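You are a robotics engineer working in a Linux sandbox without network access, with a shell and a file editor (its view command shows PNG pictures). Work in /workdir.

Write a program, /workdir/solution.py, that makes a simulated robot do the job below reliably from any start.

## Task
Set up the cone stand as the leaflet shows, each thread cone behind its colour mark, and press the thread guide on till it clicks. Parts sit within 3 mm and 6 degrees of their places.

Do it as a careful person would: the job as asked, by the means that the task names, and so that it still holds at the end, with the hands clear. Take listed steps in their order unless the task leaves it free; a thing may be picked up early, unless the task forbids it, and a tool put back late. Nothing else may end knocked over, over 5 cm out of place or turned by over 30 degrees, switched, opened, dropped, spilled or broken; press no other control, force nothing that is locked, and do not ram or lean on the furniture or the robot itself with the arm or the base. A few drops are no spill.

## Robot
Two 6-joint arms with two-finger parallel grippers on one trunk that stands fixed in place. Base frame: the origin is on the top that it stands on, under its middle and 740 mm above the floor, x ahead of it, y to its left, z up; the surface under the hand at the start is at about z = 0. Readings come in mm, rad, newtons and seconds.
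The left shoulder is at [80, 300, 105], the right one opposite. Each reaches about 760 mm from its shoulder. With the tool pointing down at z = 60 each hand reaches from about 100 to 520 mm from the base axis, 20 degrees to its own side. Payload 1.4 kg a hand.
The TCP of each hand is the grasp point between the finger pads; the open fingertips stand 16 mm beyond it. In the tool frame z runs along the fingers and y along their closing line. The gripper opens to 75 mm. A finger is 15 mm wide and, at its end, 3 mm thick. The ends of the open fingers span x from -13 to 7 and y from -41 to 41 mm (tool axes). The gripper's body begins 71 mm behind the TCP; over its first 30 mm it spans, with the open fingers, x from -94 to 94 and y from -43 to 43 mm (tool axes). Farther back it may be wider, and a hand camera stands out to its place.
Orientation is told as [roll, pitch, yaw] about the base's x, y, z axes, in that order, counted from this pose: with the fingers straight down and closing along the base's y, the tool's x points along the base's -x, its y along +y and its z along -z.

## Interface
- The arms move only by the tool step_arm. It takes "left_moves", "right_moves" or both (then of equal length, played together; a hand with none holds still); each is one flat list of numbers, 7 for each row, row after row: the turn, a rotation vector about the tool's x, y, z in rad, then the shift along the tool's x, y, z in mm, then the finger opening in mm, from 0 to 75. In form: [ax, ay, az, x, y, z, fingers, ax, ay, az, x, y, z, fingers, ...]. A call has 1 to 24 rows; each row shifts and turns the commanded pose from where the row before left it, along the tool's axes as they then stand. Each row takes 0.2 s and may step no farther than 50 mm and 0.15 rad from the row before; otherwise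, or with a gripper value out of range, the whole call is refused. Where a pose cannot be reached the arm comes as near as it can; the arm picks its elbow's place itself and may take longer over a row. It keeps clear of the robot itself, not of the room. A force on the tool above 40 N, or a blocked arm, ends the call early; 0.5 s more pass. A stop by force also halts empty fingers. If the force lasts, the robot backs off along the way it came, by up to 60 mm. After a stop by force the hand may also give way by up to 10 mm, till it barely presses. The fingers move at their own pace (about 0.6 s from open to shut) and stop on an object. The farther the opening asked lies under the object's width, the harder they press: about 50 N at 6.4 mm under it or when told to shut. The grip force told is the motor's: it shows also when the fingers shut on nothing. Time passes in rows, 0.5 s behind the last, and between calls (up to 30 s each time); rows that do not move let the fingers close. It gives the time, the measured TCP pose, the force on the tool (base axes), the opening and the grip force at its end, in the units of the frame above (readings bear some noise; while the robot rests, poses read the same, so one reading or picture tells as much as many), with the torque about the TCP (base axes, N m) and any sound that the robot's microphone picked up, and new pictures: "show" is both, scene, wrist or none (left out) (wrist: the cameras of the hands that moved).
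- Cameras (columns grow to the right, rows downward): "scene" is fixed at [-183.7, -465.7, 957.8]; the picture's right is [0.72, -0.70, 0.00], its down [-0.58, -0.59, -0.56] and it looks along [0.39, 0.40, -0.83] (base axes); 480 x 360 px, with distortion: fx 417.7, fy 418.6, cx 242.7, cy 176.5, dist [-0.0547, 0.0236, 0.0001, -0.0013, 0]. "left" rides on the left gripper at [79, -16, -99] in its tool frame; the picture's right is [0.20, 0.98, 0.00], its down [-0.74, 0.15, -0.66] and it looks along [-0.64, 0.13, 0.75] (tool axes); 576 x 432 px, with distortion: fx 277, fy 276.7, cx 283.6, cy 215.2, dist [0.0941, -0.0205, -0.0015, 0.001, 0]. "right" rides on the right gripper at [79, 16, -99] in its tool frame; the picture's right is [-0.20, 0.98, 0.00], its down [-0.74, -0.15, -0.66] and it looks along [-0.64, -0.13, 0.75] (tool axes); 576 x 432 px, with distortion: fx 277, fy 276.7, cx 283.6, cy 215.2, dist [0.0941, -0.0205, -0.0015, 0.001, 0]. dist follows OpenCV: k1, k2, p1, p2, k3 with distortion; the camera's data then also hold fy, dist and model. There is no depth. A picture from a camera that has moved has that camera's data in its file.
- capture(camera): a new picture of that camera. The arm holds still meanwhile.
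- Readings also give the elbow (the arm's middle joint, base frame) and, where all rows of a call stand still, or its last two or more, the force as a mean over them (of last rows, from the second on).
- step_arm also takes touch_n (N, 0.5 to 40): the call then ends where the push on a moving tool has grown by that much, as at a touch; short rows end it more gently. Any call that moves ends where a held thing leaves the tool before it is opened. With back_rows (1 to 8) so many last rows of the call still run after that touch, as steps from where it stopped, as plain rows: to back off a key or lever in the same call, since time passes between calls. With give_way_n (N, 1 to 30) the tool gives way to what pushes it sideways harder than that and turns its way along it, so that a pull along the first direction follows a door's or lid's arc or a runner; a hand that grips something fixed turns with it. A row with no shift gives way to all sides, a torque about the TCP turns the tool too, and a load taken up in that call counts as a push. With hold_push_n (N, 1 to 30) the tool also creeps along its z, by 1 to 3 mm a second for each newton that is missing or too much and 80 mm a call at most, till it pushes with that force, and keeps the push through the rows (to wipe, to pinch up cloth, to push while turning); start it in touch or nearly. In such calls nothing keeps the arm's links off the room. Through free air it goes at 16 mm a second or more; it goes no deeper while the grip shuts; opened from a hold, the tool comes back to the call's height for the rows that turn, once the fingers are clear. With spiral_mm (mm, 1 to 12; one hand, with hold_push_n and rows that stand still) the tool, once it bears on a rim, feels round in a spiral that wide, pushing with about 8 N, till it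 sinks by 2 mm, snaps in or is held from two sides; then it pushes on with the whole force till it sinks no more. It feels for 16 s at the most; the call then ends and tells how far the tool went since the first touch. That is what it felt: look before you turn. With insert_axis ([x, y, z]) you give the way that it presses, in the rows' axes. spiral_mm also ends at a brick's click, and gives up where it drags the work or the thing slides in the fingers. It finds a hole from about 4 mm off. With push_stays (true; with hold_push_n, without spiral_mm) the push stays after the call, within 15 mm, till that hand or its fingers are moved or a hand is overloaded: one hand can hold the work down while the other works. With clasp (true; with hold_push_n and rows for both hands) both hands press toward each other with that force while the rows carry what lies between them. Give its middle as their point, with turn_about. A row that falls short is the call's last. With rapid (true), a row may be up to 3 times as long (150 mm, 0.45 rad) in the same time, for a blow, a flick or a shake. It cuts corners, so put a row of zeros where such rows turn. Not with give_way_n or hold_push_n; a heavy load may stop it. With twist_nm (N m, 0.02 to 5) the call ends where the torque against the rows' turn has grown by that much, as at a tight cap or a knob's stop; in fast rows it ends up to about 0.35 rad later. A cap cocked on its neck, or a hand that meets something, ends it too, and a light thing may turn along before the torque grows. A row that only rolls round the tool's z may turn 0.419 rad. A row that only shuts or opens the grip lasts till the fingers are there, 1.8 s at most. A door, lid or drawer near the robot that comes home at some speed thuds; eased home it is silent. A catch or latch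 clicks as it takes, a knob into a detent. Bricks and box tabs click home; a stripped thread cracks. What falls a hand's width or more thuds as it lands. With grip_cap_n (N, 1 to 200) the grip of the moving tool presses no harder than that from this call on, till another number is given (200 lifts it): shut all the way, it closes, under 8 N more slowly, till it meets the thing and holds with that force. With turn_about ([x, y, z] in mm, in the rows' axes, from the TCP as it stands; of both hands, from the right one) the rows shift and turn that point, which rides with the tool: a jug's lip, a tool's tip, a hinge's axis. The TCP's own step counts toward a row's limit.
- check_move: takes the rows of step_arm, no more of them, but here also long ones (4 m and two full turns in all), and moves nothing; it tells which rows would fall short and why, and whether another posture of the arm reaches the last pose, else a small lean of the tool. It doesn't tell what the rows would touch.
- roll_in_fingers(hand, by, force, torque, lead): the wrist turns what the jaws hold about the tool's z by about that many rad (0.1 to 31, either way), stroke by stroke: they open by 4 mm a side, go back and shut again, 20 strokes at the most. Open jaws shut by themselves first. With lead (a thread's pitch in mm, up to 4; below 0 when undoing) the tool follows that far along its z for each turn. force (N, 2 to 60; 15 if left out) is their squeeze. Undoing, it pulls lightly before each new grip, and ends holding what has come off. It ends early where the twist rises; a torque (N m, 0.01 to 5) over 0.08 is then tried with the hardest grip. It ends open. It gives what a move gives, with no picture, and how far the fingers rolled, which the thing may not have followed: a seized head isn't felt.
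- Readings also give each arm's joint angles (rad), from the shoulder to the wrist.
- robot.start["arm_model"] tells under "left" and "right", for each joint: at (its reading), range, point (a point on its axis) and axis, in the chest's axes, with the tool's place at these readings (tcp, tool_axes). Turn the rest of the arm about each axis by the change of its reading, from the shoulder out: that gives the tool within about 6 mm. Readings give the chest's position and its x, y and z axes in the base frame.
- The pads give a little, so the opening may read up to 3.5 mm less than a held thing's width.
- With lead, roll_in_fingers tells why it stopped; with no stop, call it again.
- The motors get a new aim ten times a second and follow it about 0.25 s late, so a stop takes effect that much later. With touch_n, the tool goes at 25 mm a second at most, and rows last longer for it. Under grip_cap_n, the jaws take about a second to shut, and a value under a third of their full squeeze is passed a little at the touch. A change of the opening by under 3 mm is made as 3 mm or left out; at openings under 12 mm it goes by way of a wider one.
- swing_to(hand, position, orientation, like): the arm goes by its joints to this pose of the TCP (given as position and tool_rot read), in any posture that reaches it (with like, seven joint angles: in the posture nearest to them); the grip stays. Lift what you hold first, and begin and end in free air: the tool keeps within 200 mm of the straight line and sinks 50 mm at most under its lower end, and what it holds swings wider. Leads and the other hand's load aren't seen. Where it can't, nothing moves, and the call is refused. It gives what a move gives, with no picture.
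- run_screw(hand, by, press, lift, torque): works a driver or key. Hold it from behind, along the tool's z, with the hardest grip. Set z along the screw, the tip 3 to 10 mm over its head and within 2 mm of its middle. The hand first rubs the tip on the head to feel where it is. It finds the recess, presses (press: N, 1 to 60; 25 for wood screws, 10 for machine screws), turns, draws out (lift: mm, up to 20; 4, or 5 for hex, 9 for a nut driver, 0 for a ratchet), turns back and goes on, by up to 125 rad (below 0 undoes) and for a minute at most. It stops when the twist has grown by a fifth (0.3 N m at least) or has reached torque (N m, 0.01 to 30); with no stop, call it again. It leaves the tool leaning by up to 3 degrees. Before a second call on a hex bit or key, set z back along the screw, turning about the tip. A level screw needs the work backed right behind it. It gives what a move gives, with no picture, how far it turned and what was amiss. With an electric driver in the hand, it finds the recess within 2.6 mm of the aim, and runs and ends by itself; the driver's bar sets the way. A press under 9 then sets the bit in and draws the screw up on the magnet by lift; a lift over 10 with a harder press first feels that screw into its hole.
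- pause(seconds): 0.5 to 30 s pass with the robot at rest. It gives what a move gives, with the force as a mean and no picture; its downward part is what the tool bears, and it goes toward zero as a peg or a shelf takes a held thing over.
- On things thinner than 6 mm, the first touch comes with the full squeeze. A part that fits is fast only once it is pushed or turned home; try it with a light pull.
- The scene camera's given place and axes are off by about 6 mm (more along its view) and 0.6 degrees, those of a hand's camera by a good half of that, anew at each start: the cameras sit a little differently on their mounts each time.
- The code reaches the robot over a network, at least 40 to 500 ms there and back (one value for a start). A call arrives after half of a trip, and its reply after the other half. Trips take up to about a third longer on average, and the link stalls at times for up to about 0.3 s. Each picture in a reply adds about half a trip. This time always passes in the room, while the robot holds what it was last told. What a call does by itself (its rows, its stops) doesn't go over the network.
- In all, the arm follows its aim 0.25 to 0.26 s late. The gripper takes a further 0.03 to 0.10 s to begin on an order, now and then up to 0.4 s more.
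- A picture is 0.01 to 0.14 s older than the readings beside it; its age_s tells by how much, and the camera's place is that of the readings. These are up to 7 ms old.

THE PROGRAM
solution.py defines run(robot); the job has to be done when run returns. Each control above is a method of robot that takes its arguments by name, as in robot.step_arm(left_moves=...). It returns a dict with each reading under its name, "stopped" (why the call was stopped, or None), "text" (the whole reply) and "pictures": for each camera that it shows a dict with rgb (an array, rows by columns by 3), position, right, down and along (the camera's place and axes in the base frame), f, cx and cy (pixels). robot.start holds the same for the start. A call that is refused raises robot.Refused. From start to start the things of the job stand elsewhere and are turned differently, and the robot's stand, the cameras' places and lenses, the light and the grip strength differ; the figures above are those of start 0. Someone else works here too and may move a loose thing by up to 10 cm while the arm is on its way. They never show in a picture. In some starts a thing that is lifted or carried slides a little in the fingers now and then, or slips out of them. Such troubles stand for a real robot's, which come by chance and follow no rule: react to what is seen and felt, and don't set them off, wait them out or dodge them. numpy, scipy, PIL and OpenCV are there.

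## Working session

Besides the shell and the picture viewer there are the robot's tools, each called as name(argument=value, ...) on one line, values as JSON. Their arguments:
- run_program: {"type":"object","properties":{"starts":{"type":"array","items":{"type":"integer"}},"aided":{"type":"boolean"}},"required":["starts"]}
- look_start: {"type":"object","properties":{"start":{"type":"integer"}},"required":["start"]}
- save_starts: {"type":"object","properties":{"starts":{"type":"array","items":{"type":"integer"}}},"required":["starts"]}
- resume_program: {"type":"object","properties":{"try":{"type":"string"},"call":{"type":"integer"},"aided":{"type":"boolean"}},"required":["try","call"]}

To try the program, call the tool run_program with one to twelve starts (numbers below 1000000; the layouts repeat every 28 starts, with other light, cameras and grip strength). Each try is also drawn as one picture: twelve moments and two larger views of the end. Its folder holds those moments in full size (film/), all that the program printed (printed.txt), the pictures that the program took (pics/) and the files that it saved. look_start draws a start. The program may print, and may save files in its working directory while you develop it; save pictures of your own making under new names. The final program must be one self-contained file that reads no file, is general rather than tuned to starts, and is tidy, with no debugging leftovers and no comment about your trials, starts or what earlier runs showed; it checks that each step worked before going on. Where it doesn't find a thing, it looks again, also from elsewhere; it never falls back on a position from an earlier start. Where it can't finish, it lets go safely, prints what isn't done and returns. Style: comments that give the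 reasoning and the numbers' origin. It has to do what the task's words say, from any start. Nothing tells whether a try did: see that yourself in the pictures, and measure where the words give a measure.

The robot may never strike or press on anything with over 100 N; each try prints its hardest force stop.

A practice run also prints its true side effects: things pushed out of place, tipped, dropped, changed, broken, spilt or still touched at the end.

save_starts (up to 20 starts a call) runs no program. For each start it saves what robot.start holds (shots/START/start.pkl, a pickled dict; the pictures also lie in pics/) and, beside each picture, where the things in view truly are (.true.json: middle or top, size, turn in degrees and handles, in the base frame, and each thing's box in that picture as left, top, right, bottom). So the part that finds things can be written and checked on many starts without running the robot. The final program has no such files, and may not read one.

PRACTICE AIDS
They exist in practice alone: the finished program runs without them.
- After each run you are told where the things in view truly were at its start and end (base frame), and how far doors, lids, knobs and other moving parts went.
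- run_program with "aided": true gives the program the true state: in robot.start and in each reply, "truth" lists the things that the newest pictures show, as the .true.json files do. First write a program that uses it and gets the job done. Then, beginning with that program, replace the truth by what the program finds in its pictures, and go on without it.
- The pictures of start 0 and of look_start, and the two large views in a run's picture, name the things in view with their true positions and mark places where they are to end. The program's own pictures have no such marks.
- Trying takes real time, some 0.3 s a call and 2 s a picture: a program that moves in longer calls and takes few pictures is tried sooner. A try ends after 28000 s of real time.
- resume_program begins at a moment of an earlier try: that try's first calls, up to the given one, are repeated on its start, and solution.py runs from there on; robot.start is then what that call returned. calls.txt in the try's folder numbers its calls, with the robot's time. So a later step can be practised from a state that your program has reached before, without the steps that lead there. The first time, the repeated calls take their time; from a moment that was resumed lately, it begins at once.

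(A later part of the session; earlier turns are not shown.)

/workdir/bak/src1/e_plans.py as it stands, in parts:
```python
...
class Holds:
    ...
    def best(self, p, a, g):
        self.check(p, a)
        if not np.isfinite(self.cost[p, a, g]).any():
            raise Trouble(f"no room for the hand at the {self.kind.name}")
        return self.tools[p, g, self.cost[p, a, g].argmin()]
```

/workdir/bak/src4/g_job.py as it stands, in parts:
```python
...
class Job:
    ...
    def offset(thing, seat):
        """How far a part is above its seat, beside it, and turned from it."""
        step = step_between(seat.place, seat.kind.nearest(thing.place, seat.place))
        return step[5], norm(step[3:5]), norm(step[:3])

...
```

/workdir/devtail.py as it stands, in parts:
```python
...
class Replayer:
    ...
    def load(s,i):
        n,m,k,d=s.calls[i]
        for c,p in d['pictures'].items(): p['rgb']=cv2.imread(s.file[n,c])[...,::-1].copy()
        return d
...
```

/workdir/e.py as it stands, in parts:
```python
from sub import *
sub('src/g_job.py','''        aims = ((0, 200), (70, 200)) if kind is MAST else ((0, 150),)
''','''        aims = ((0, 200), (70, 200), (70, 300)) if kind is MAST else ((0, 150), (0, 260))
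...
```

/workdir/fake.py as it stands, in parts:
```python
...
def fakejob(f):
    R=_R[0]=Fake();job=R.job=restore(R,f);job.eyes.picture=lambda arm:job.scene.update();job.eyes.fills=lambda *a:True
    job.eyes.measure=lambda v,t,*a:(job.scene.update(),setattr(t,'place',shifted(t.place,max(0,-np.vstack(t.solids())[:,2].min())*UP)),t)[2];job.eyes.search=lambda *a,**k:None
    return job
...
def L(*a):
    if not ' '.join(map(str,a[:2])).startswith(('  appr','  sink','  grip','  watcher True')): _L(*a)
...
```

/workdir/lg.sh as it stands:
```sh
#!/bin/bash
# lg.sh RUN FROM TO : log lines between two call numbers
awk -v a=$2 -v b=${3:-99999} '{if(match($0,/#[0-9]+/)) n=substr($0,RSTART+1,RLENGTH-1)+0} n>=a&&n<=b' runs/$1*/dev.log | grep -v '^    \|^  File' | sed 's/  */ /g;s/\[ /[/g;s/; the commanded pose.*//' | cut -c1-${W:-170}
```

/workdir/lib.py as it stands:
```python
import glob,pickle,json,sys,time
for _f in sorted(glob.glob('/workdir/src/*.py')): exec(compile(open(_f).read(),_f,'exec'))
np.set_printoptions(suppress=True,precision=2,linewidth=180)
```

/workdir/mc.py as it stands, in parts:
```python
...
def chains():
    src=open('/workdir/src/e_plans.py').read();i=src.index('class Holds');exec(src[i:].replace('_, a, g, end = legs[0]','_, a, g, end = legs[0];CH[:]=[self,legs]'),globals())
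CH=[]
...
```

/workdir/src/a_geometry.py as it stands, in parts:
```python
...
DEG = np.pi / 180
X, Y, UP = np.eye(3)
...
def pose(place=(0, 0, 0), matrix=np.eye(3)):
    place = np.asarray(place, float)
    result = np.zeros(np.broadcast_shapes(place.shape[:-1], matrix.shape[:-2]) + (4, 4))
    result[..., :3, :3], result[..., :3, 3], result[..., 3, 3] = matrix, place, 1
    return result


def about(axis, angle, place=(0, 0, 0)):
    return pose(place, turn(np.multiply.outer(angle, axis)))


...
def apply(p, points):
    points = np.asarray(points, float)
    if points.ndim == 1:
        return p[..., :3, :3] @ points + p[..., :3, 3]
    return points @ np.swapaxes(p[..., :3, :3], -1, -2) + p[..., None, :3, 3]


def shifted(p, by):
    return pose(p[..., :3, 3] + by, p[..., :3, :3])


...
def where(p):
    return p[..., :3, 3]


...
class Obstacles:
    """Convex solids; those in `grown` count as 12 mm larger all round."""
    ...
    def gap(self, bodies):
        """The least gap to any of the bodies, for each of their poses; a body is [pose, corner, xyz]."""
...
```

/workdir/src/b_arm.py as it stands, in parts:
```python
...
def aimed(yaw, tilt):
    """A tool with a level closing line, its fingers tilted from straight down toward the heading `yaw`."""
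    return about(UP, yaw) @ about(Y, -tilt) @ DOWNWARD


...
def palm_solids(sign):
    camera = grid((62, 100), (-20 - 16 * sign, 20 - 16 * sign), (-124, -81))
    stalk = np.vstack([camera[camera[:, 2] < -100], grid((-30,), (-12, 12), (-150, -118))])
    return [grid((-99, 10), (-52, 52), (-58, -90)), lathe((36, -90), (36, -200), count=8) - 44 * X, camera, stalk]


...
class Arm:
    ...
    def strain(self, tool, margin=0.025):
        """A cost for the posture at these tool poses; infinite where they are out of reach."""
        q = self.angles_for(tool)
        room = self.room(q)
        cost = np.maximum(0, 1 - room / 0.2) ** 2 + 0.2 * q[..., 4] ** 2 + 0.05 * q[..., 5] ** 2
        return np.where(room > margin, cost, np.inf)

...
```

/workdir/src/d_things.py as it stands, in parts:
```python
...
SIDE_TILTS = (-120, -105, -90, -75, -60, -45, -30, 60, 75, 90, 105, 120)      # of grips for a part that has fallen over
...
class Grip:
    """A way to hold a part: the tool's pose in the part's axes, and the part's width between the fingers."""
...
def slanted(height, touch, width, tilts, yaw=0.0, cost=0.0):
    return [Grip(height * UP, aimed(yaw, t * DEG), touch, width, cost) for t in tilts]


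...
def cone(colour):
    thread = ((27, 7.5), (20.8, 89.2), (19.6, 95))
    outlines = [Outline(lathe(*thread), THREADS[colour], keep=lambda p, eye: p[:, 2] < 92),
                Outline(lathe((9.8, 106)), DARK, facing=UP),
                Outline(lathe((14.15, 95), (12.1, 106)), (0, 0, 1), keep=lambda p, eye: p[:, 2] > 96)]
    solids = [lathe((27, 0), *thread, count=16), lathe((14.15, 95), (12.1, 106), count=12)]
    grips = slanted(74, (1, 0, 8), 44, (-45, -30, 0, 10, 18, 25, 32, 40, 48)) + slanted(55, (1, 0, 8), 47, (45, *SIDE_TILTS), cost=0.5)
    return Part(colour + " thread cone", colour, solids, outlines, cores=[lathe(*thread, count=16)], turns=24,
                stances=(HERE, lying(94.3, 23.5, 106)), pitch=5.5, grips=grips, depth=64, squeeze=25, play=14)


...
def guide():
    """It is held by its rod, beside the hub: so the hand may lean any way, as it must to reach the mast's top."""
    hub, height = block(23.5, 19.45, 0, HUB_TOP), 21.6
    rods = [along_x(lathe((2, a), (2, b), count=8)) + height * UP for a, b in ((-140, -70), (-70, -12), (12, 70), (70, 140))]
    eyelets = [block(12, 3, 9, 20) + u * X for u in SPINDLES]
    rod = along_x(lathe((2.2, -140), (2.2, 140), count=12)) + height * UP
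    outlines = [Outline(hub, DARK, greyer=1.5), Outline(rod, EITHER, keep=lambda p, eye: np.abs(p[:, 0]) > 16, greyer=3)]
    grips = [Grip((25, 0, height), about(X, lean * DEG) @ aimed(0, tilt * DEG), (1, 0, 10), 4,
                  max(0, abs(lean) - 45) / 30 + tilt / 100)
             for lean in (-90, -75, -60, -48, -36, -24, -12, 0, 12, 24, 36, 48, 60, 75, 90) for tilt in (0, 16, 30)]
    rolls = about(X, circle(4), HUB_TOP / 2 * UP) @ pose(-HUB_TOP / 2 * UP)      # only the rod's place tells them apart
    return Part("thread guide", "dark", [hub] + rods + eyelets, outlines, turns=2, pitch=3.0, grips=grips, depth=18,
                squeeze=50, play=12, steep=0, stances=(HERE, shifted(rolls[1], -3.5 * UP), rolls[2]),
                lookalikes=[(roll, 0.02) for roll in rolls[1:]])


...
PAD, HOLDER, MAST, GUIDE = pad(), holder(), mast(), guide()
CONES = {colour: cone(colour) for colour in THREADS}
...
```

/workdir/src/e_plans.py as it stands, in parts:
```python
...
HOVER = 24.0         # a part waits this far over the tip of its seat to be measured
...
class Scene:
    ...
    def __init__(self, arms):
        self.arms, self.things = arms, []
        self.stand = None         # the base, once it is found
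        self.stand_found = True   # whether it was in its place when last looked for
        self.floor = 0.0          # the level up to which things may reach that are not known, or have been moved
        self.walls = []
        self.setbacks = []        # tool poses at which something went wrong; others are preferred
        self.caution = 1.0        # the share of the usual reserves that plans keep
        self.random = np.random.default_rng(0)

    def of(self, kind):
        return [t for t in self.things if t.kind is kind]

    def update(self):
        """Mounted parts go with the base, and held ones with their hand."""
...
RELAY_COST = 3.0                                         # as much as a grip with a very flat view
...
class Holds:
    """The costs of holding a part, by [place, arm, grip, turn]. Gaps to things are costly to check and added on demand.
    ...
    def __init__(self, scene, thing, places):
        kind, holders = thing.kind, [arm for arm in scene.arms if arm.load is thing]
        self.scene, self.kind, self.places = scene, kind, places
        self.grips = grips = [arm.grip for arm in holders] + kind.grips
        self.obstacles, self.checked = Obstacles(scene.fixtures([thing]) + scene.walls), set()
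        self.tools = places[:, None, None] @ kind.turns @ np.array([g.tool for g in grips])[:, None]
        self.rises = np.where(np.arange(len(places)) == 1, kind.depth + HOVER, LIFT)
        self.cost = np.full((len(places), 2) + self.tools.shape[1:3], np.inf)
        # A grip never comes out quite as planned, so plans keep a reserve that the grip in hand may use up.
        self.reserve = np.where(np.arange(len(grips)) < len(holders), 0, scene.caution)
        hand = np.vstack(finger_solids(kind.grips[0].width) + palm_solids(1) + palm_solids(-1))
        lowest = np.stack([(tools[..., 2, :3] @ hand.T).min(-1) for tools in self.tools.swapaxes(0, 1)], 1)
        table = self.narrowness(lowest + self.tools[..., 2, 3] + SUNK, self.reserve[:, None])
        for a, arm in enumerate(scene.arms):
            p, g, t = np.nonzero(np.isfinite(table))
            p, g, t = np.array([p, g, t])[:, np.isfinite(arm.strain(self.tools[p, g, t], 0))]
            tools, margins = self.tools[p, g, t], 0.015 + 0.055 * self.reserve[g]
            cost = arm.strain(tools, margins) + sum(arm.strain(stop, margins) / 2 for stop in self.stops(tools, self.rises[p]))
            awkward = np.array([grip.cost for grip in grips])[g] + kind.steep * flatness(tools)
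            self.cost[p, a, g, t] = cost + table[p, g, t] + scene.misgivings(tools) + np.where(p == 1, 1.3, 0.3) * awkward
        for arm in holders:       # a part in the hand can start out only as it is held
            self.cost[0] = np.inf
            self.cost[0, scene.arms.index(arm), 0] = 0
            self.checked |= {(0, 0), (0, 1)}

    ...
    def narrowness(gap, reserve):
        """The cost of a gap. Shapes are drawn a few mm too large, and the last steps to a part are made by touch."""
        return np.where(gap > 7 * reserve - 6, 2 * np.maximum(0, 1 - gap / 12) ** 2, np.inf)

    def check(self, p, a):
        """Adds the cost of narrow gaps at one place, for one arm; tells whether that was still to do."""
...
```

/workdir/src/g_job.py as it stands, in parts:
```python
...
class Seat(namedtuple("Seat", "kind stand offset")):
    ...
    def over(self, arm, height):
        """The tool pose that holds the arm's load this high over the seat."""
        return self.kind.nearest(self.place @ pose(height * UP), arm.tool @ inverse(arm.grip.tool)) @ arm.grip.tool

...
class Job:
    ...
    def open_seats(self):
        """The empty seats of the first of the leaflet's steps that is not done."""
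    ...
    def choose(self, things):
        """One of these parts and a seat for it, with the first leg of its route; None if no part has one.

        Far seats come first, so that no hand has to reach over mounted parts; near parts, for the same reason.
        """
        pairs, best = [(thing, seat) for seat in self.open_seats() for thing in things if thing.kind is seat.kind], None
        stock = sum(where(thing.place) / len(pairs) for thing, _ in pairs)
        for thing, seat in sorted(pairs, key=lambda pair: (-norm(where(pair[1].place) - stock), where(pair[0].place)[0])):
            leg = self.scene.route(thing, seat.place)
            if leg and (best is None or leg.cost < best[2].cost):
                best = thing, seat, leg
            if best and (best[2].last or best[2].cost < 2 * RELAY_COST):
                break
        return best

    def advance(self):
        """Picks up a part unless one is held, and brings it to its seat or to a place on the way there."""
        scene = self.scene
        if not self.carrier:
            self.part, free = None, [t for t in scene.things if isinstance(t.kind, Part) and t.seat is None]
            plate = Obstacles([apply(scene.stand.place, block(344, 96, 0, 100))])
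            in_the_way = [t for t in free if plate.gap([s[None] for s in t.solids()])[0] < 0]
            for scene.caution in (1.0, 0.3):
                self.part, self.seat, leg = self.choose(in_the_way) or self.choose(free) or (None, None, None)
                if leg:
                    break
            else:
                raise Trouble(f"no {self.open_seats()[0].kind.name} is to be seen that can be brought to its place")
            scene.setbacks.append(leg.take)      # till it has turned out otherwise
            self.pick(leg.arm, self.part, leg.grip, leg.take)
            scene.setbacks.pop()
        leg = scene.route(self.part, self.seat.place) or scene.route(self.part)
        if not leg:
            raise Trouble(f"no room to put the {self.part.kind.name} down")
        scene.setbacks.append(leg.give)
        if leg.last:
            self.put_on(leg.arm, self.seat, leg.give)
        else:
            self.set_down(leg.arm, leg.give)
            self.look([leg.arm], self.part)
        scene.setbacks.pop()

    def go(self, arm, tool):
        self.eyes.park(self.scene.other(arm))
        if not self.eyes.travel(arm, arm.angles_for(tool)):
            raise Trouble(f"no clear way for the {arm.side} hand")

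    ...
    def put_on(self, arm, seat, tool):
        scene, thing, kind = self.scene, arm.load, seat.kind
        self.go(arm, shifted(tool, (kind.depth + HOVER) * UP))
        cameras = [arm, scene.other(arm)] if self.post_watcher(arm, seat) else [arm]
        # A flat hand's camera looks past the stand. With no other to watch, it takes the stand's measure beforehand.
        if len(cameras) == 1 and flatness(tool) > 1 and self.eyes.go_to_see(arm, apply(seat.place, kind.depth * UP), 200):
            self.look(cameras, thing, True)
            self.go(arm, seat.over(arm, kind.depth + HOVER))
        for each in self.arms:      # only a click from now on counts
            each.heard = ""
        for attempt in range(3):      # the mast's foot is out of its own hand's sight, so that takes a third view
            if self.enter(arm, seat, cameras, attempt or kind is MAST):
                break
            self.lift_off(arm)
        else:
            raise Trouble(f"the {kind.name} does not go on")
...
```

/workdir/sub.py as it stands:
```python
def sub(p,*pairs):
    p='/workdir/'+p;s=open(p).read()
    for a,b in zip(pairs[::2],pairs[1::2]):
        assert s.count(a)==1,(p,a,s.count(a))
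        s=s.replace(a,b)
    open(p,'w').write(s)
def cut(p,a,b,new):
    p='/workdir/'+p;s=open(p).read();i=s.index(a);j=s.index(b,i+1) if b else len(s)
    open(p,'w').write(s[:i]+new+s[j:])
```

```bash
cd /workdir && cat > cov.py <<'EOF'
import sys;ARGS=sys.argv[1:];sys.argv=['x']
exec(open('fake.py').read())
fs=sorted(glob.glob('runs/025_start135/snap/*.pkl'),key=lambda f:int(f.split('/')[-1][:-4]))
def ftilt(t): return np.arctan2(-t[2,0],-t[2,2])/DEG
def cover(name,caution=1.0):
    n={'pad':0,'holder':4,'cone':11,'mast':12,'guide':13}[name]
    f=[f for f in fs if sum(x[2] is not None for x in pickle.load(open(f,'rb'))['things'])==n][0]
    job=fakejob(f);sc=job.scene;seat=max(job.open_seats(),key=lambda s:s.offset[0,3]);g=[t for t in sc.of(seat.kind) if t.seat is None][0]
    sc.things=[t for t in sc.things if t.seat is not None or t in (g,sc.stand)];P=about(UP,-90*DEG);sc.walls=[];sc.caution=caution
    L(name,len(seat.kind.grips),'base y:',*['%7d'%y for y in range(-280,-59,20)])
    for x in range(150,280,20):
        row=[]
        for y in range(-280,-59,20):
            sc.stand.place=pose((x,y,0),P[:3,:3]);sc.update()
            h=Holds(sc,g,np.array([g.place,seat.place]));h.check(1,0);h.check(1,1);c=h.cost[1].min();a,gi,t=np.unravel_index(h.cost[1].argmin(),h.cost[1].shape)
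            row.append('%s%3.0f/%3.1f'%('LR'[a],ftilt(h.tools[1,gi,t]),min(c,9.9)) if np.isfinite(c) else '   --   ')
        L(x,*row)
if __name__=='__main__':
    for name in ARGS: cover(name)
EOF
python3 cov.py pad holder cone mast guide
```

```text
pad 6 base y:    -280    -260    -240    -220    -200    -180    -160    -140    -120    -100     -80     -60
150 R 12/0.8 R 12/0.9 R  5/1.2 R  5/1.3 R  5/1.5    --       --       --    R  5/1.2 R 12/0.9 R 12/0.9 L 24/0.8
170 R 12/0.8 R 12/0.9 R 12/0.9 R  5/1.1 R  5/1.2 R 12/0.9 R  5/1.2 R  5/1.2 R  5/1.1 R 12/0.8 R 12/0.8 L 24/0.8
190 R 12/0.8 R 24/0.8 R 24/0.9 R 24/0.9 R 12/0.8 R 12/0.8 R 12/0.9 R 12/0.9 R 24/0.9 R 12/0.8 R 12/0.8 L 24/0.8
210 R 12/0.8 R 12/0.8 R 12/0.8 R 12/0.8 R 12/0.8 R 24/0.8 R 12/0.8 R 24/0.8 R 24/0.9 R 12/0.8 R 12/0.8 R 24/0.8
230 R 12/0.8 R 12/0.8 R 12/0.8 R 12/0.8 R 12/0.8 R 24/0.8 R 12/0.8 R 12/0.8 R 12/0.8 R 12/0.8 R 12/0.8 R 12/0.8
250 R 24/0.8 R 12/0.8 R 12/0.8 R 12/0.8 R 12/0.8 R 12/0.8 R 12/0.8 R 12/0.8 R 12/0.8 R 12/0.8 R 12/0.8 R 12/0.8
270 R 24/0.8 R 24/0.8 R 24/0.8 R 12/0.8 R 12/0.8 R 12/0.8 R 12/0.8 R 12/0.8 R 12/0.8 R 24/0.8 R 24/0.8 R 24/0.8
holder 21 base y:    -280    -260    -240    -220    -200    -180    -160    -140    -120    -100     -80     -60
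150 R 10/0.1 R 10/0.2 R 10/0.2    --       --       --       --    L 48/4.6 L 40/2.5 R 10/0.3 R 10/0.1 L 25/0.0
170 R 10/0.0 R 10/0.1 R 18/0.1 R 10/0.1 R 10/0.3 R 10/0.2 R 10/0.9 R 10/0.6 R 10/0.1 R 10/0.1 R 18/0.1 L 25/0.0
190 R 10/0.0 R 10/0.0 R 10/0.0 R 18/0.1 R 10/0.1 R 18/0.1 R 18/0.1 R 18/0.1 R 18/0.1 R 10/0.0 R 10/0.0 R 10/0.0
210 R 10/0.0 R 10/0.0 R 10/0.0 R 10/0.0 R 10/0.0 R 10/0.1 R 10/0.0 R 10/0.0 R 10/0.0 R 10/0.0 R 10/0.0 R 10/0.0
230 R 10/0.0 R 10/0.0 R 10/0.0 R 10/0.0 R 10/0.0 R 10/0.0 R 10/0.0 R 10/0.0 R 10/0.0 R 10/0.0 R 10/0.0 R 10/0.0
250 R 10/0.0 R 10/0.0 R 10/0.0 R 10/0.0 R 10/0.0 R 10/0.0 R 10/0.0 R 10/0.0 R 10/0.0 R 10/0.0 R 10/0.0 R 10/0.0
270 R 10/0.0 R 10/0.0 R 10/0.0 R 10/0.0 R 10/0.0 R 10/0.0 R 10/0.0 R 10/0.0 R 10/0.0 R 10/0.0 R 10/0.0 R 10/0.0
cone 22 base y:    -280    -260    -240    -220    -200    -180    -160    -140    -120    -100     -80     -60
150 R 18/0.4    --       --       --       --       --       --    L 48/4.7 L 48/3.6 L 40/1.5 L 40/1.5 L 32/0.3
170 R 25/0.2 R 18/0.4    --       --       --       --       --    L 48/3.6 L 48/3.6 L 40/1.5 R 18/0.4 R 25/0.1
190 R 18/0.1 R 25/0.1 R 25/0.3 R 18/0.4    --       --       --    R 25/1.3 R 18/0.4 R 25/0.3 R 25/0.2 R 25/0.0
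210 R 18/0.0 R 18/0.1 R 18/0.1 R 25/0.1 R 25/0.2 R 18/0.3 R 25/0.2 R 25/0.2 R 25/0.2 R 25/0.1 R 18/0.1 R 18/0.0
230 R 25/0.0 R 18/0.0 R 18/0.0 R 18/0.0 R 18/0.1 R 25/0.1 R 18/0.1 R 25/0.0 R 18/0.1 R 18/0.0 R 18/0.0 R 25/0.0
250 R 18/0.0 R 18/0.0 R 25/0.0 R 18/0.0 R 18/0.0 R 18/0.0 R 18/0.0 R 18/0.0 R 18/0.0 R 25/0.0 R 18/0.0 R 18/0.0
270 R 18/0.0 R 18/0.0 R 18/0.0 R 18/0.0 R 18/0.0 R 18/0.0 R 18/0.0 R 18/0.0 R 18/0.0 R 18/0.0 R 18/0.0 R 18/0.0
mast 77 base y:    -280    -260    -240    -220    -200    -180    -160    -140    -120    -100     -80     -60
150 L 60/1.6 L 50/0.9 L 50/0.8 L 40/0.4 L 40/0.3 L 40/0.3 L 30/0.2 L 30/0.1 L 30/0.1 L 30/0.1 L 30/0.1 L 30/0.1
170 L 60/1.6 L 50/1.0 L 50/0.9 L 40/0.4 L 40/0.4 L 40/0.3 L 30/0.2 L 30/0.2 L 30/0.1 L 30/0.1 L 30/0.1 L 30/0.1
190 L 60/1.7 L 60/1.7 L 50/0.9 L 40/0.5 L 40/0.5 L 40/0.4 L 30/0.2 L 30/0.2 L 30/0.1 L 30/0.1 L 30/0.1 L 30/0.1
210 R 30/0.3 R 30/0.3 R 30/0.4 R 30/0.4 R 30/0.4 L 40/0.4 L 30/0.3 L 30/0.2 L 30/0.2 L 30/0.1 L 30/0.1 L 30/0.1
230 R 30/0.2 R 30/0.2 R 30/0.2 R 30/0.2 R 30/0.3 R 30/0.3 R 30/0.3 L 30/0.2 L 30/0.2 L 30/0.2 L 30/0.1 L 30/0.1
250 R 30/0.1 R 30/0.1 R 30/0.2 R 30/0.2 R 30/0.2 R 30/0.2 R 30/0.3 R 30/0.3 L 30/0.2 L 30/0.2 L 30/0.2 L 30/0.1
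270 R 30/0.1 R 30/0.1 R 30/0.1 R 30/0.1 R 30/0.1 R 30/0.2 R 30/0.2 R 30/0.2 L 30/0.2 L 30/0.2 L 30/0.2 L 30/0.2
guide 45 base y:    -280    -260    -240    -220    -200    -180    -160    -140    -120    -100     -80     -60
150    --       --       --       --       --       --       --    R 30/0.6 R 30/0.5 R 30/0.5 L 30/0.4 L 30/0.4
170    --       --       --       --       --    R 30/0.7 R 30/0.5 R 30/0.5 R 30/0.5 R 30/0.5 R 30/0.4 L 30/0.4
190    --       --       --       --       --    R 30/0.6 R 30/0.5 R 30/0.5 R 30/0.5 R 30/0.5 R 30/0.4 L 30/0.4
210    --       --       --       --    R 30/0.7 R 30/0.5 R 30/0.5 R 16/0.5 R 16/0.4 R 16/0.4 R 30/0.5 L 30/0.4
230    --       --    R 16/0.5 R 16/0.5 R 16/0.4 R 16/0.4 R 16/0.4 R 16/0.3 R 16/0.3 R 16/0.3 R 16/0.3 R 16/0.3
250    --    R 16/0.5 R 16/0.4 R 16/0.3 R 16/0.3 R 16/0.3 R 16/0.3 R 16/0.3 R 16/0.3 R 16/0.3 R 16/0.3 R 16/0.3
270 R -0/0.3 R -0/0.3 R -0/0.3 R 16/0.3 R 16/0.3 R 16/0.3 R 16/0.3 R 16/0.3 R 16/0.3 R 16/0.3 R 16/0.3 R 16/0.3
```

```bash
cd /workdir && cat > t.py <<'EOF'
exec(open('cov.py').read().replace("__name__=='__main__'","0"))
def filt(kind,gr):
    tools=np.array([x.tool for x in gr]);gaps = Obstacles(kind.solids).gap([apply(tools, s) for s in palm_solids(1) + palm_solids(-1)]);return [x for x,gp in zip(gr,gaps) if gp>3]
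cover('cone',0.3)
k=CONES['blue'];k.grips=k.grips+filt(k,slanted(64,(1,0,8),46,(10,18,25,32),cost=0.5))
cover('cone',0.3)
height=21.6
GUIDE.grips=GUIDE.grips+filt(GUIDE,[Grip((-95, 0, height), about(X, lean * DEG) @ aimed(0, tilt * DEG), (1, 0, 10), 4, 1.5) for lean in (-60,-40,-20,0,20,40,60) for tilt in (30,50)])
cover('guide',0.3)
EOF
python3 t.py
```

```text
cone 22 base y:    -280    -260    -240    -220    -200    -180    -160    -140    -120    -100     -80     -60
150 R 18/0.4 R 18/0.6    --       --       --       --       --    L 48/4.7 L 48/3.6 L 40/1.5 R 18/0.6 L 32/0.3
170 R 25/0.2 R 18/0.4 R 18/0.5 R 18/0.7    --       --       --    L 48/3.6 R 18/0.7 R 18/0.5 R 18/0.4 R 25/0.1
190 R 18/0.1 R 25/0.1 R 25/0.3 R 18/0.4 R 18/0.5 R 18/0.5 R 18/0.5 R 18/0.5 R 18/0.4 R 25/0.3 R 25/0.2 R 25/0.0
210 R 18/0.0 R 18/0.1 R 18/0.1 R 25/0.1 R 25/0.2 R 18/0.3 R 25/0.2 R 25/0.2 R 25/0.2 R 25/0.1 R 18/0.1 R 18/0.0
230 R 25/0.0 R 18/0.0 R 18/0.0 R 18/0.0 R 18/0.1 R 25/0.1 R 18/0.1 R 25/0.0 R 18/0.1 R 18/0.0 R 18/0.0 R 25/0.0
250 R 18/0.0 R 18/0.0 R 25/0.0 R 18/0.0 R 18/0.0 R 18/0.0 R 18/0.0 R 18/0.0 R 18/0.0 R 25/0.0 R 18/0.0 R 18/0.0
270 R 18/0.0 R 18/0.0 R 18/0.0 R 18/0.0 R 18/0.0 R 18/0.0 R 18/0.0 R 18/0.0 R 18/0.0 R 18/0.0 R 18/0.0 R 18/0.0
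cone 26 base y:    -280    -260    -240    -220    -200    -180    -160    -140    -120    -100     -80     -60
150 R 18/0.4 R 18/0.6 R 18/3.7    --       --       --       --    L 48/4.7 L 48/3.6 L 40/1.5 R 18/0.6 L 32/0.3
170 R 25/0.2 R 18/0.4 R 18/0.5 R 18/0.7 R 18/3.7 R 18/3.8 R 18/3.8 L 48/3.6 R 18/0.7 R 18/0.5 R 18/0.4 R 25/0.1
190 R 18/0.1 R 25/0.1 R 25/0.3 R 18/0.4 R 18/0.5 R 18/0.5 R 18/0.5 R 18/0.5 R 18/0.4 R 25/0.3 R 25/0.2 R 25/0.0
210 R 18/0.0 R 18/0.1 R 18/0.1 R 25/0.1 R 25/0.2 R 18/0.3 R 25/0.2 R 25/0.2 R 25/0.2 R 25/0.1 R 18/0.1 R 18/0.0
230 R 25/0.0 R 18/0.0 R 18/0.0 R 18/0.0 R 18/0.1 R 25/0.1 R 18/0.1 R 25/0.0 R 18/0.1 R 18/0.0 R 18/0.0 R 25/0.0
250 R 18/0.0 R 18/0.0 R 25/0.0 R 18/0.0 R 18/0.0 R 18/0.0 R 18/0.0 R 18/0.0 R 18/0.0 R 25/0.0 R 18/0.0 R 18/0.0
270 R 18/0.0 R 18/0.0 R 18/0.0 R 18/0.0 R 18/0.0 R 18/0.0 R 18/0.0 R 18/0.0 R 18/0.0 R 18/0.0 R 18/0.0 R 18/0.0
guide 59 base y:    -280    -260    -240    -220    -200    -180    -160    -140    -120    -100     -80     -60
150 L 50/2.0 L 50/2.0 L 50/2.0 L 50/2.0 L 50/2.0 L 50/2.0 R 30/0.7 R 30/0.6 R 30/0.5 R 30/0.5 L 30/0.4 L 30/0.4
170 L 50/2.0 L 50/2.0 L 50/2.0 L 50/2.0 L 50/2.0 R 30/0.7 R 30/0.5 R 30/0.5 R 30/0.5 R 30/0.5 R 30/0.4 L 30/0.4
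190 L 50/2.0 L 50/2.0 L 50/2.0 L 50/2.0 R 30/0.8 R 30/0.6 R 30/0.5 R 30/0.5 R 30/0.5 R 30/0.5 R 30/0.4 L 30/0.4
210 L 50/2.0 L 50/2.0 L 50/2.0 L 50/2.0 R 30/0.7 R 30/0.5 R 30/0.5 R 16/0.5 R 16/0.4 R 16/0.4 R 30/0.5 L 30/0.4
230 L 50/2.0 L 50/2.0 R 16/0.5 R 16/0.5 R 16/0.4 R 16/0.4 R 16/0.4 R 16/0.3 R 16/0.3 R 16/0.3 R 16/0.3 R 16/0.3
250 R 16/0.7 R 16/0.5 R 16/0.4 R 16/0.3 R 16/0.3 R 16/0.3 R 16/0.3 R 16/0.3 R 16/0.3 R 16/0.3 R 16/0.3 R 16/0.3
270 R -0/0.3 R -0/0.3 R -0/0.3 R 16/0.3 R 16/0.3 R 16/0.3 R 16/0.3 R 16/0.3 R 16/0.3 R 16/0.3 R 16/0.3 R 16/0.3
```

```bash
cd /workdir && python3 - <<'EOF'
exec(open('sub.py').read())
sub('src/e_plans.py',"""        self.caution = 1.0        # the share of the usual reserves that plans keep
""","",
"""        # A grip never comes out quite as planned, so plans keep a reserve that the grip in hand may use up.
        self.reserve = np.where(np.arange(len(grips)) < len(holders), 0, scene.caution)
""","""        # A grip never comes out quite as planned, so plans keep a reserve that the grip in hand may use up.
        self.reserve = np.arange(len(grips)) >= len(holders)
""","0.015 + 0.055 * self.reserve[g]","0.015 + 0.015 * self.reserve[g]",
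"""        return np.where(gap > 7 * reserve - 6, 2 * np.maximum(0, 1 - gap / 12) ** 2, np.inf)
""","""        cost = 2 * np.maximum(0, 1 - gap / 12) ** 2 + 2 * RELAY_COST * reserve * (gap < 1)
        return np.where(gap > 2 * reserve - 6, cost, np.inf)
""")
sub('src/b_arm.py',"""        cost = np.maximum(0, 1 - room / 0.2) ** 2 + 0.2""","""        cost = np.maximum(0, 1 - room / 0.2) ** 2 + 4 * np.maximum(0, 1 - room / 0.07) ** 2
        cost += 0.2""")
sub('src/g_job.py',"""            for scene.caution in (1.0, 0.3):
                self.part, self.seat, leg = self.choose(in_the_way) or self.choose(free) or (None, None, None)
                if leg:
                    break
            else:
""","""            self.part, self.seat, leg = self.choose(in_the_way) or self.choose(free) or (None, None, None)
            if not leg:
""","if best and (best[2].last or best[2].cost < 2 * RELAY_COST):","if best and best[2].cost < 2 * RELAY_COST:")
sub('src/d_things.py',"""    grips = slanted(74, (1, 0, 8), 44, (-45, -30, 0, 10, 18, 25, 32, 40, 48)) + slanted(55, (1, 0, 8), 47, (45, *SIDE_TILTS), cost=0.5)
""","""    grips = slanted(74, (1, 0, 8), 44, (-45, -30, 0, 10, 18, 25, 32, 40, 48)) + slanted(66, (1, 0, 9), 45, (14, 20), cost=0.5)
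    grips += slanted(55, (1, 0, 8), 47, (45, *SIDE_TILTS), cost=0.5)
""","""             for lean in (-90, -75, -60, -48, -36, -24, -12, 0, 12, 24, 36, 48, 60, 75, 90) for tilt in (0, 16, 30)]
""","""             for lean in (-90, -75, -60, -48, -36, -24, -12, 0, 12, 24, 36, 48, 60, 75, 90) for tilt in (0, 16, 30)]
    # For a mast that is too near one arm and too far from the other: a grip between the eyelets, pointing at the hub.
    grips += [Grip((-95, 0, height), about(X, lean * DEG) @ aimed(0, 50 * DEG), (1, 0, 10), 4, 2.5) for lean in range(-60, 61, 20)]
""")
EOF
sed -i 's/;sc.caution=caution//' cov.py; python3 cov.py cone guide; export OMP_NUM_THREADS=1 OPENBLAS_NUM_THREADS=1; sed -i "s#^DIRS=.*#DIRS=[d for d in sorted(glob.glob('/workdir/runs/02[45]_*')) if d[-7:]!='start12']#" mcb.py; time (seq 0 35 | xargs -P 2 -n 18 python3 mcb.py)
```

```text
cone 24 base y:    -280    -260    -240    -220    -200    -180    -160    -140    -120    -100     -80     -60
150 R 18/0.4 R 18/0.7 R 20/9.9 R 20/9.9    --       --       --    L 48/4.7 L 48/3.6 L 40/1.5 R 18/0.8 L 32/0.3
170 R 25/0.2 R 18/0.4 R 18/0.6 R 18/1.1 R 20/9.9 R 20/9.9 R 20/9.9 L 48/3.6 R 18/1.2 R 18/0.6 R 18/0.4 R 25/0.1
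190 R 18/0.1 R 25/0.1 R 25/0.3 R 18/0.4 R 18/0.5 R 18/0.6 R 18/0.6 R 18/0.5 R 18/0.4 R 25/0.3 R 25/0.2 R 25/0.0
210 R 18/0.0 R 18/0.1 R 18/0.1 R 25/0.1 R 25/0.2 R 18/0.3 R 25/0.2 R 25/0.2 R 25/0.2 R 25/0.1 R 18/0.1 R 18/0.0
230 R 25/0.0 R 18/0.0 R 18/0.0 R 18/0.0 R 18/0.1 R 25/0.1 R 18/0.1 R 25/0.0 R 18/0.1 R 18/0.0 R 18/0.0 R 25/0.0
250 R 18/0.0 R 18/0.0 R 25/0.0 R 18/0.0 R 18/0.0 R 18/0.0 R 18/0.0 R 18/0.0 R 18/0.0 R 25/0.0 R 18/0.0 R 18/0.0
270 R 18/0.0 R 18/0.0 R 18/0.0 R 18/0.0 R 18/0.0 R 18/0.0 R 18/0.0 R 18/0.0 R 18/0.0 R 18/0.0 R 18/0.0 R 18/0.0
guide 52 base y:    -280    -260    -240    -220    -200    -180    -160    -140    -120    -100     -80     -60
150 L 50/3.3 L 50/3.3 L 50/3.3 L 50/3.3 L 50/3.3 L 50/3.3 R 30/0.7 R 30/0.6 R 30/0.5 R 30/0.5 L 30/0.4 L 30/0.4
170 L 50/3.3 L 50/3.3 L 50/3.3 L 50/3.3 L 50/3.3 R 30/0.7 R 30/0.5 R 30/0.5 R 30/0.5 R 30/0.5 R 30/0.4 L 30/0.4
190 L 50/3.3 L 50/3.3 L 50/3.3 L 50/3.3 R 30/0.9 R 30/0.6 R 30/0.5 R 30/0.5 R 30/0.5 R 30/0.5 R 30/0.4 L 30/0.4
210 L 50/3.3 L 50/3.3 L 50/3.3 L 50/3.3 R 30/0.7 R 30/0.5 R 30/0.5 R 16/0.5 R 16/0.4 R 16/0.4 R 30/0.5 L 30/0.4
230 L 50/3.3 L 50/3.3 R 16/0.5 R 16/0.5 R 16/0.4 R 16/0.4 R 16/0.4 R 16/0.3 R 16/0.3 R 16/0.3 R 16/0.3 R 16/0.3
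250 R 16/1.0 R 16/0.5 R 16/0.4 R 16/0.3 R 16/0.3 R 16/0.3 R 16/0.3 R 16/0.3 R 16/0.3 R 16/0.3 R 16/0.3 R 16/0.3
270 R -0/0.3 R -0/0.3 R -0/0.3 R 16/0.3 R 16/0.3 R 16/0.3 R 16/0.3 R 16/0.3 R 16/0.3 R 16/0.3 R 16/0.3 R 16/0.3
0 start135 [ 202. -267.] -78 Done. nowatch 3 relay 1 {'no clear way for the left hand': 1} 11s
18 start136 [ 218. -124.] -89 Done. nowatch 2 relay 1 {} 17s
19 start128 [ 192. -231.] -81 Done. nowatch 6 relay 0 {} 14s
1 4_start9 [162. -41.] -83 Done. nowatch 3 relay 1 {} 21s
2 start135 [ 192. -231.] -76 Done. nowatch 3 relay 0 {'the cone holder is far off its line': 1} 14s
20 start136 [193. -80.] -100 Done. nowatch 2 relay 0 {} 17s
3 start133 [ 249. -120.] -85 Done. nowatch 0 relay 0 {} 14s
21 4_start4 [ 232. -192.] -83 Done. nowatch 0 relay 0 {} 13s
4 start131 [ 247. -168.] -70 Done. nowatch 0 relay 0 {} 12s
22 start132 [192. -69.] -78 Done. nowatch 2 relay 0 {} 17s
5 start130 [ 215. -171.] -98 Done. nowatch 1 relay 0 {} 14s
23 4_start0 [ 142. -121.] -80 Done. nowatch 7 relay 2 {'no clear way for the left hand': 5} 27s
6 4_start9 [158. -68.] -85 Done. nowatch 4 relay 1 {} 23s
7 start138 [ 332. -205.] -79 Done. nowatch 0 relay 0 {} 8s
24 4_start6 [ 178. -120.] -88 Done. nowatch 2 relay 1 {} 15s
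8 start131 [ 265. -127.] -90 Done. nowatch 0 relay 0 {} 10s
25 start120 [ 215. -139.] -70 Done. nowatch 0 relay 1 {} 14s
9 4_start7 [ 228. -189.] -110 Done. nowatch 0 relay 0 {} 11s
26 start135 [ 178. -204.] -91 Done. nowatch 6 relay 0 {'no clear way for the left hand': 3} 14s
10 start132 [198. -99.] -104 Done. nowatch 3 relay 0 {} 17s
27 4_start0 [146. -29.] -78 Done. nowatch 3 relay 0 {} 17s
11 _start13 [ 167. -220.] -81 Done. nowatch 5 relay 1 {'no clear way for the left hand': 1} 18s
28 start130 [ 250. -176.] -91 Done. nowatch 0 relay 1 {} 16s
12 start129 [ 188. -164.] -73 Done. nowatch 2 relay 0 {} 14s
29 start138 [ 219. -172.] -87 Done. nowatch 0 relay 0 {} 13s
13 start136 [202. -71.] -79 Done. nowatch 0 relay 0 {} 15s
30 _start11 [ 192. -126.] -87 Done. nowatch 2 relay 1 {} 16s
14 _start13 [ 272. -185.] -82 Done. nowatch 0 relay 1 {} 18s
31 start126 [ 273. -200.] -99 Done. nowatch 0 relay 0 {} 10s
15 start138 [ 304. -217.] -92 Done. nowatch 0 relay 0 {} 10s
32 start136 [ 208. -127.] -92 Done. nowatch 1 relay 1 {} 17s
16 start126 [ 260. -212.] -95 Done. nowatch 0 relay 0 {} 13s
33 start136 [ 210. -124.] -76 Done. nowatch 1 relay 1 {} 18s
17 start132 [ 244. -124.] -86 Done. nowatch 0 relay 0 {} 15s
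34 _start10 [ 203. -146.] 92 Done. nowatch 0 relay 0 {} 12s
35 _start11 [ 148. -143.] -73 Done. nowatch 2 relay 1 {} 17s
real	4m45.718s
user	8m57.201s
sys	0m1.215s
```

```bash
cd /workdir && for s in 23 26 0 11 2; do echo "--- $s"; grep -v '^  see\|^  set' /tmp/mcb_$s.log | grep -B3 -A1 '!!' | cut -c1-130; done; grep -h 'watcher False' -B1 /tmp/mcb_*.log | grep '^==' | awk '{print $4,$5,$(NF-5),$(NF-2),$(NF-1)}' | sed 's/\[.*\]//' | sort | uniq -c | sort -rn | head -30
```

```text
--- 23
== #86 138s cone holder [234. 271.   7.] -> [132.   0.  20.] left cost 2.2 tilt 40  0.1s
  watcher False 0.5s
  way left none 0.0s
!! no clear way for the left hand
  watcher False 0.5s
  way left none 0.0s
!! no clear way for the left hand
  watcher False 0.5s
  way left none 0.0s
!! no clear way for the left hand
  watcher False 0.5s
  way left none 0.0s
!! no clear way for the left hand
  way left none 0.0s
!! no clear way for the left hand
== #125 204s cone holder [265. 203.   6.] -> [132.   0.  20.] left cost 4.0 tilt 1 RELAY [230.  59.  31.] 0.6s
--- 26
== #127 237s cone holder [386.  88.   7.] -> [54.  0. 20.] left cost 2.9 tilt 40  0.1s
  watcher False 0.4s
  way left none 0.0s
!! no clear way for the left hand
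  watcher False 0.4s
  way left none 0.0s
!! no clear way for the left hand
== #156 287s cone holder [ 320. -120.    0.] -> [54.  0. 20.] right cost 0.1 tilt 10  0.1s
--
== #331 615s mast [380.  42.   7.] -> [ 0.  0. 12.] left cost 0.8 tilt 40  0.1s
  watcher False 0.6s
  way left none 0.0s
!! no clear way for the left hand
  watcher False 0.6s
--- 0
== #357 678s thread guide [ 380. -235.   10.] -> [  0.   0. 190.] left cost 4.4 tilt 50  0.2s
  watcher False 0.1s
  way left none 0.0s
!! no clear way for the left hand
  watcher False 0.1s
--- 11
== #126 230s cone holder [374. 210.   7.] -> [54.  0. 20.] left cost 2.1 tilt 42  0.1s
  watcher False 0.5s
  way left none 0.0s
!! no clear way for the left hand
== #151 275s cone holder [290. -90.   0.] -> [54.  0. 20.] right cost 0.1 tilt 10  0.1s
--- 2
== #99 175s cone holder [329. 114.   7.] -> [132.   0.  20.] right cost 0.1 tilt 19  0.1s
== #127 230s cone holder [386.  88.   7.] -> [54.  0. 20.] left cost 4.6 tilt 48  0.4s
  watcher False 0.6s
!! the cone holder is far off its line
== #156 285s cone holder [398.  -6.   4.] -> [-54.   0.  20.] right cost 0.1 tilt 29  0.1s
      7 felt pad left tilt 24
      4 thread guide left tilt 50
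      4 felt pad left tilt 18
      4 cone holder left tilt 33
      3 cone holder left tilt 12
      2 mast [361. left tilt 30
      2 felt pad left tilt 4
      2 felt pad left tilt 36
      2 felt pad left tilt 23
      2 cone holder left tilt 40
      2 cone holder left tilt 26
      2 cone holder left tilt 19
      2 cone holder left tilt 10
      1 thread guide left tilt 52
      1 thread guide left tilt 36
      1 thread guide left tilt 33
      1 thread guide left tilt 31
      1 mast [389. left tilt 40
      1 mast [380. left tilt 40
      1 mast [377. left tilt 40
      1 mast [376. left tilt 40
      1 felt pad left tilt 30
      1 felt pad left tilt 11
      1 cone holder left tilt 48
      1 cone holder left tilt 42
      1 cone holder left tilt 28
      1 cone holder left tilt 20
      1 cone holder left tilt 18
      1 cone holder left tilt 16
```

```bash
cd /workdir && python3 - <<'EOF'
exec(open('sub.py').read())
sub('src/g_job.py',"""        scene, thing, kind = self.scene, arm.load, seat.kind
        self.go(arm, shifted(tool, (kind.depth + HOVER) * UP))
""","""        scene, thing, kind = self.scene, arm.load, seat.kind
        hover = shifted(tool, (kind.depth + HOVER) * UP)
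        self.go(arm, hover)
""","self.go(arm, seat.over(arm, kind.depth + HOVER))","self.go(arm, hover)")
EOF
tail -32 devtail.py; cat setexp.py build.py; for r in 025_start130 025_start135 023_start5; do ls runs/$r/snap | sort -n | tr '\n' ' '; echo; done; W=200 ./lg.sh 023_start5 540 600 | tail -22
```

```text
_fit=fit;_FITS=[]
def fit(views,things,others=(),*a,**k):
    out=_fit(views,things,others,*a,**k)
    for t in out: t.made=(views,out,[Thing(o.kind,o.place) for o in others])
    if _CFG.get('fits'): L('     fit@%d v%d'%(_R[0].n,len(views)),' | '.join(brief(t) for t in out))
    return out
def show(t,tag=''):
    if _CFG.get('draw') and hasattr(t,'made'):
        _os.makedirs(_CFG.get('dir','ov'),exist_ok=True);overlay(*t.made,'%s/%03d_%s%s.jpg'%(_CFG.get('dir','ov'),_R[0].n,t.kind.name.replace(' ','_'),tag))
def after(cls,name,f):
    g=getattr(cls,name)
    def h(*a,**k):
        t=_tm.process_time();r=g(*a,**k);f(r,_tm.process_time()-t,*a,**k);return r
    setattr(cls,name,h)
exec(open('/workdir/devhooks.py').read())
_run=run
def run(robot):
    _CFG.update(_js.load(open('/workdir/devcfg.json')));_LOG[0]=open('dev.log','w')
    _js.dump(dict(_CFG),open('cfg.json','w'));_R[0]=Recorder(robot,_CFG.get('resume',[0,0])[1]);t=_tm.time()
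    try: devrun(_R[0])
    except Exception: L(_tb.format_exc());print(_tb.format_exc()[-100:])
    L('real %.0f s cpu %.0f s calls %d'%(_tm.time()-t,_tm.process_time(),_R[0].n))
def zoom(views,t,others=(),size=300,refit=True):
    ims=[]
    for v in views:
        th=_fit([v],[Thing(t.kind,t.place,VIEW_DOUBT)],others,(4,2,2))[0] if refit and v is not views[0] else t
        c=v.pixels(v.local(apply(th.place,np.vstack(t.kind.cores))));m=(c.min(0)+c.max(0))/2;k=size/(np.ptp(c,axis=0).max()*1.35)
        M=np.array([[-k,0,size/2+k*m[0]],[0,-k,size/2+k*m[1]]]);im=cv2.warpAffine((255*(v.rgb/255)**.6*(.7+.3*v.free[...,None])).astype(np.uint8),M,(size,size),flags=cv2.INTER_CUBIC)
        e=Edges(v,t.kind.outlines,th.place,t.kind.screens(v,th.place,[(o.kind,o.place) for o in others if o is not t]));off,seen=e.measure(2)
        for p,ok in zip(e.pixels@M[:,:2].T+M[:,2],seen&(abs(off)<.9)): cv2.circle(im,tuple(np.round(p*8).astype(int)),12,(0,255,0) if ok else (255,0,0),-1,cv2.LINE_AA,3)
        ims.append(im[...,::-1])
    return ims
import json,sys
d={"resume":[sys.argv[1],int(sys.argv[2])],"draw":1}
for a in sys.argv[3:]:
    if a.endswith('.py'): d['code']=open('/workdir/'+a).read()
    else: k,v=a.split('=');d[k]=int(v)
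json.dump(d,open('/workdir/devcfg.json','w'))
import glob,sys
s=''.join(open(f).read() for f in sorted(glob.glob('/workdir/src/*.py')))
if 'final' not in sys.argv: s+=open('/workdir/devtail.py').read()
open('/workdir/solution.py','w').write(s);compile(s,'solution.py','exec');print(s.count('\n'),'lines')
59.pkl 86.pkl 109.pkl 138.pkl 171.pkl 206.pkl 243.pkl 281.pkl 314.pkl 348.pkl 382.pkl 420.pkl 455.pkl 478.pkl 501.pkl 513.pkl 518.pkl 528.pkl 538.pkl 548.pkl 553.pkl 563.pkl 576.pkl 
67.pkl 103.pkl 140.pkl 177.pkl 213.pkl 251.pkl 284.pkl 316.pkl 352.pkl 386.pkl 421.pkl 456.pkl 489.pkl 527.pkl 550.pkl 581.pkl 
64.pkl 103.pkl 133.pkl 164.pkl 194.pkl 218.pkl 245.pkl 286.pkl 303.pkl 332.pkl 380.pkl 410.pkl 440.pkl 469.pkl 500.pkl 532.pkl 552.pkl 
 see #541 v1 mast d[-0.8 -0.5 -0. ] 0.3deg s0.92 n56 at [277.6 -87.4 63.5] 
stock #552 3 views 0s missing []
== #552 1478s mast [171. 423. 82.] -> [0. 0. 12.] left cost 4.2 tilt 31 2.0s
 watcher False 0.5s
 see #558 v1 base d[0.3 -0. 0.3] 0.1deg s1.00 n4 | mast d[0. 0. 0.] 0.1deg s0.79 n48 rel [-3.7 -2.3 58.3] [0.5 0.1] FAIL
!! #558 Setback: the base is not where it was
 see #561 v1 mast d[-0. 0.1 0. ] 0.1deg s0.75 n46 at [275.8 -86.7 60.2] 
 #562 l 24r [219.1 11.4 343.5] F [-0.7, -1.0, 2.3] w 0.0 43.7 stopped in row 12 (left hand): the held thing left the tool
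!! #562 Setback: the left arm stopped in row 12 (left hand): the held thing left the tool
limit reached
real 1677 s cpu 133 s calls 562
```

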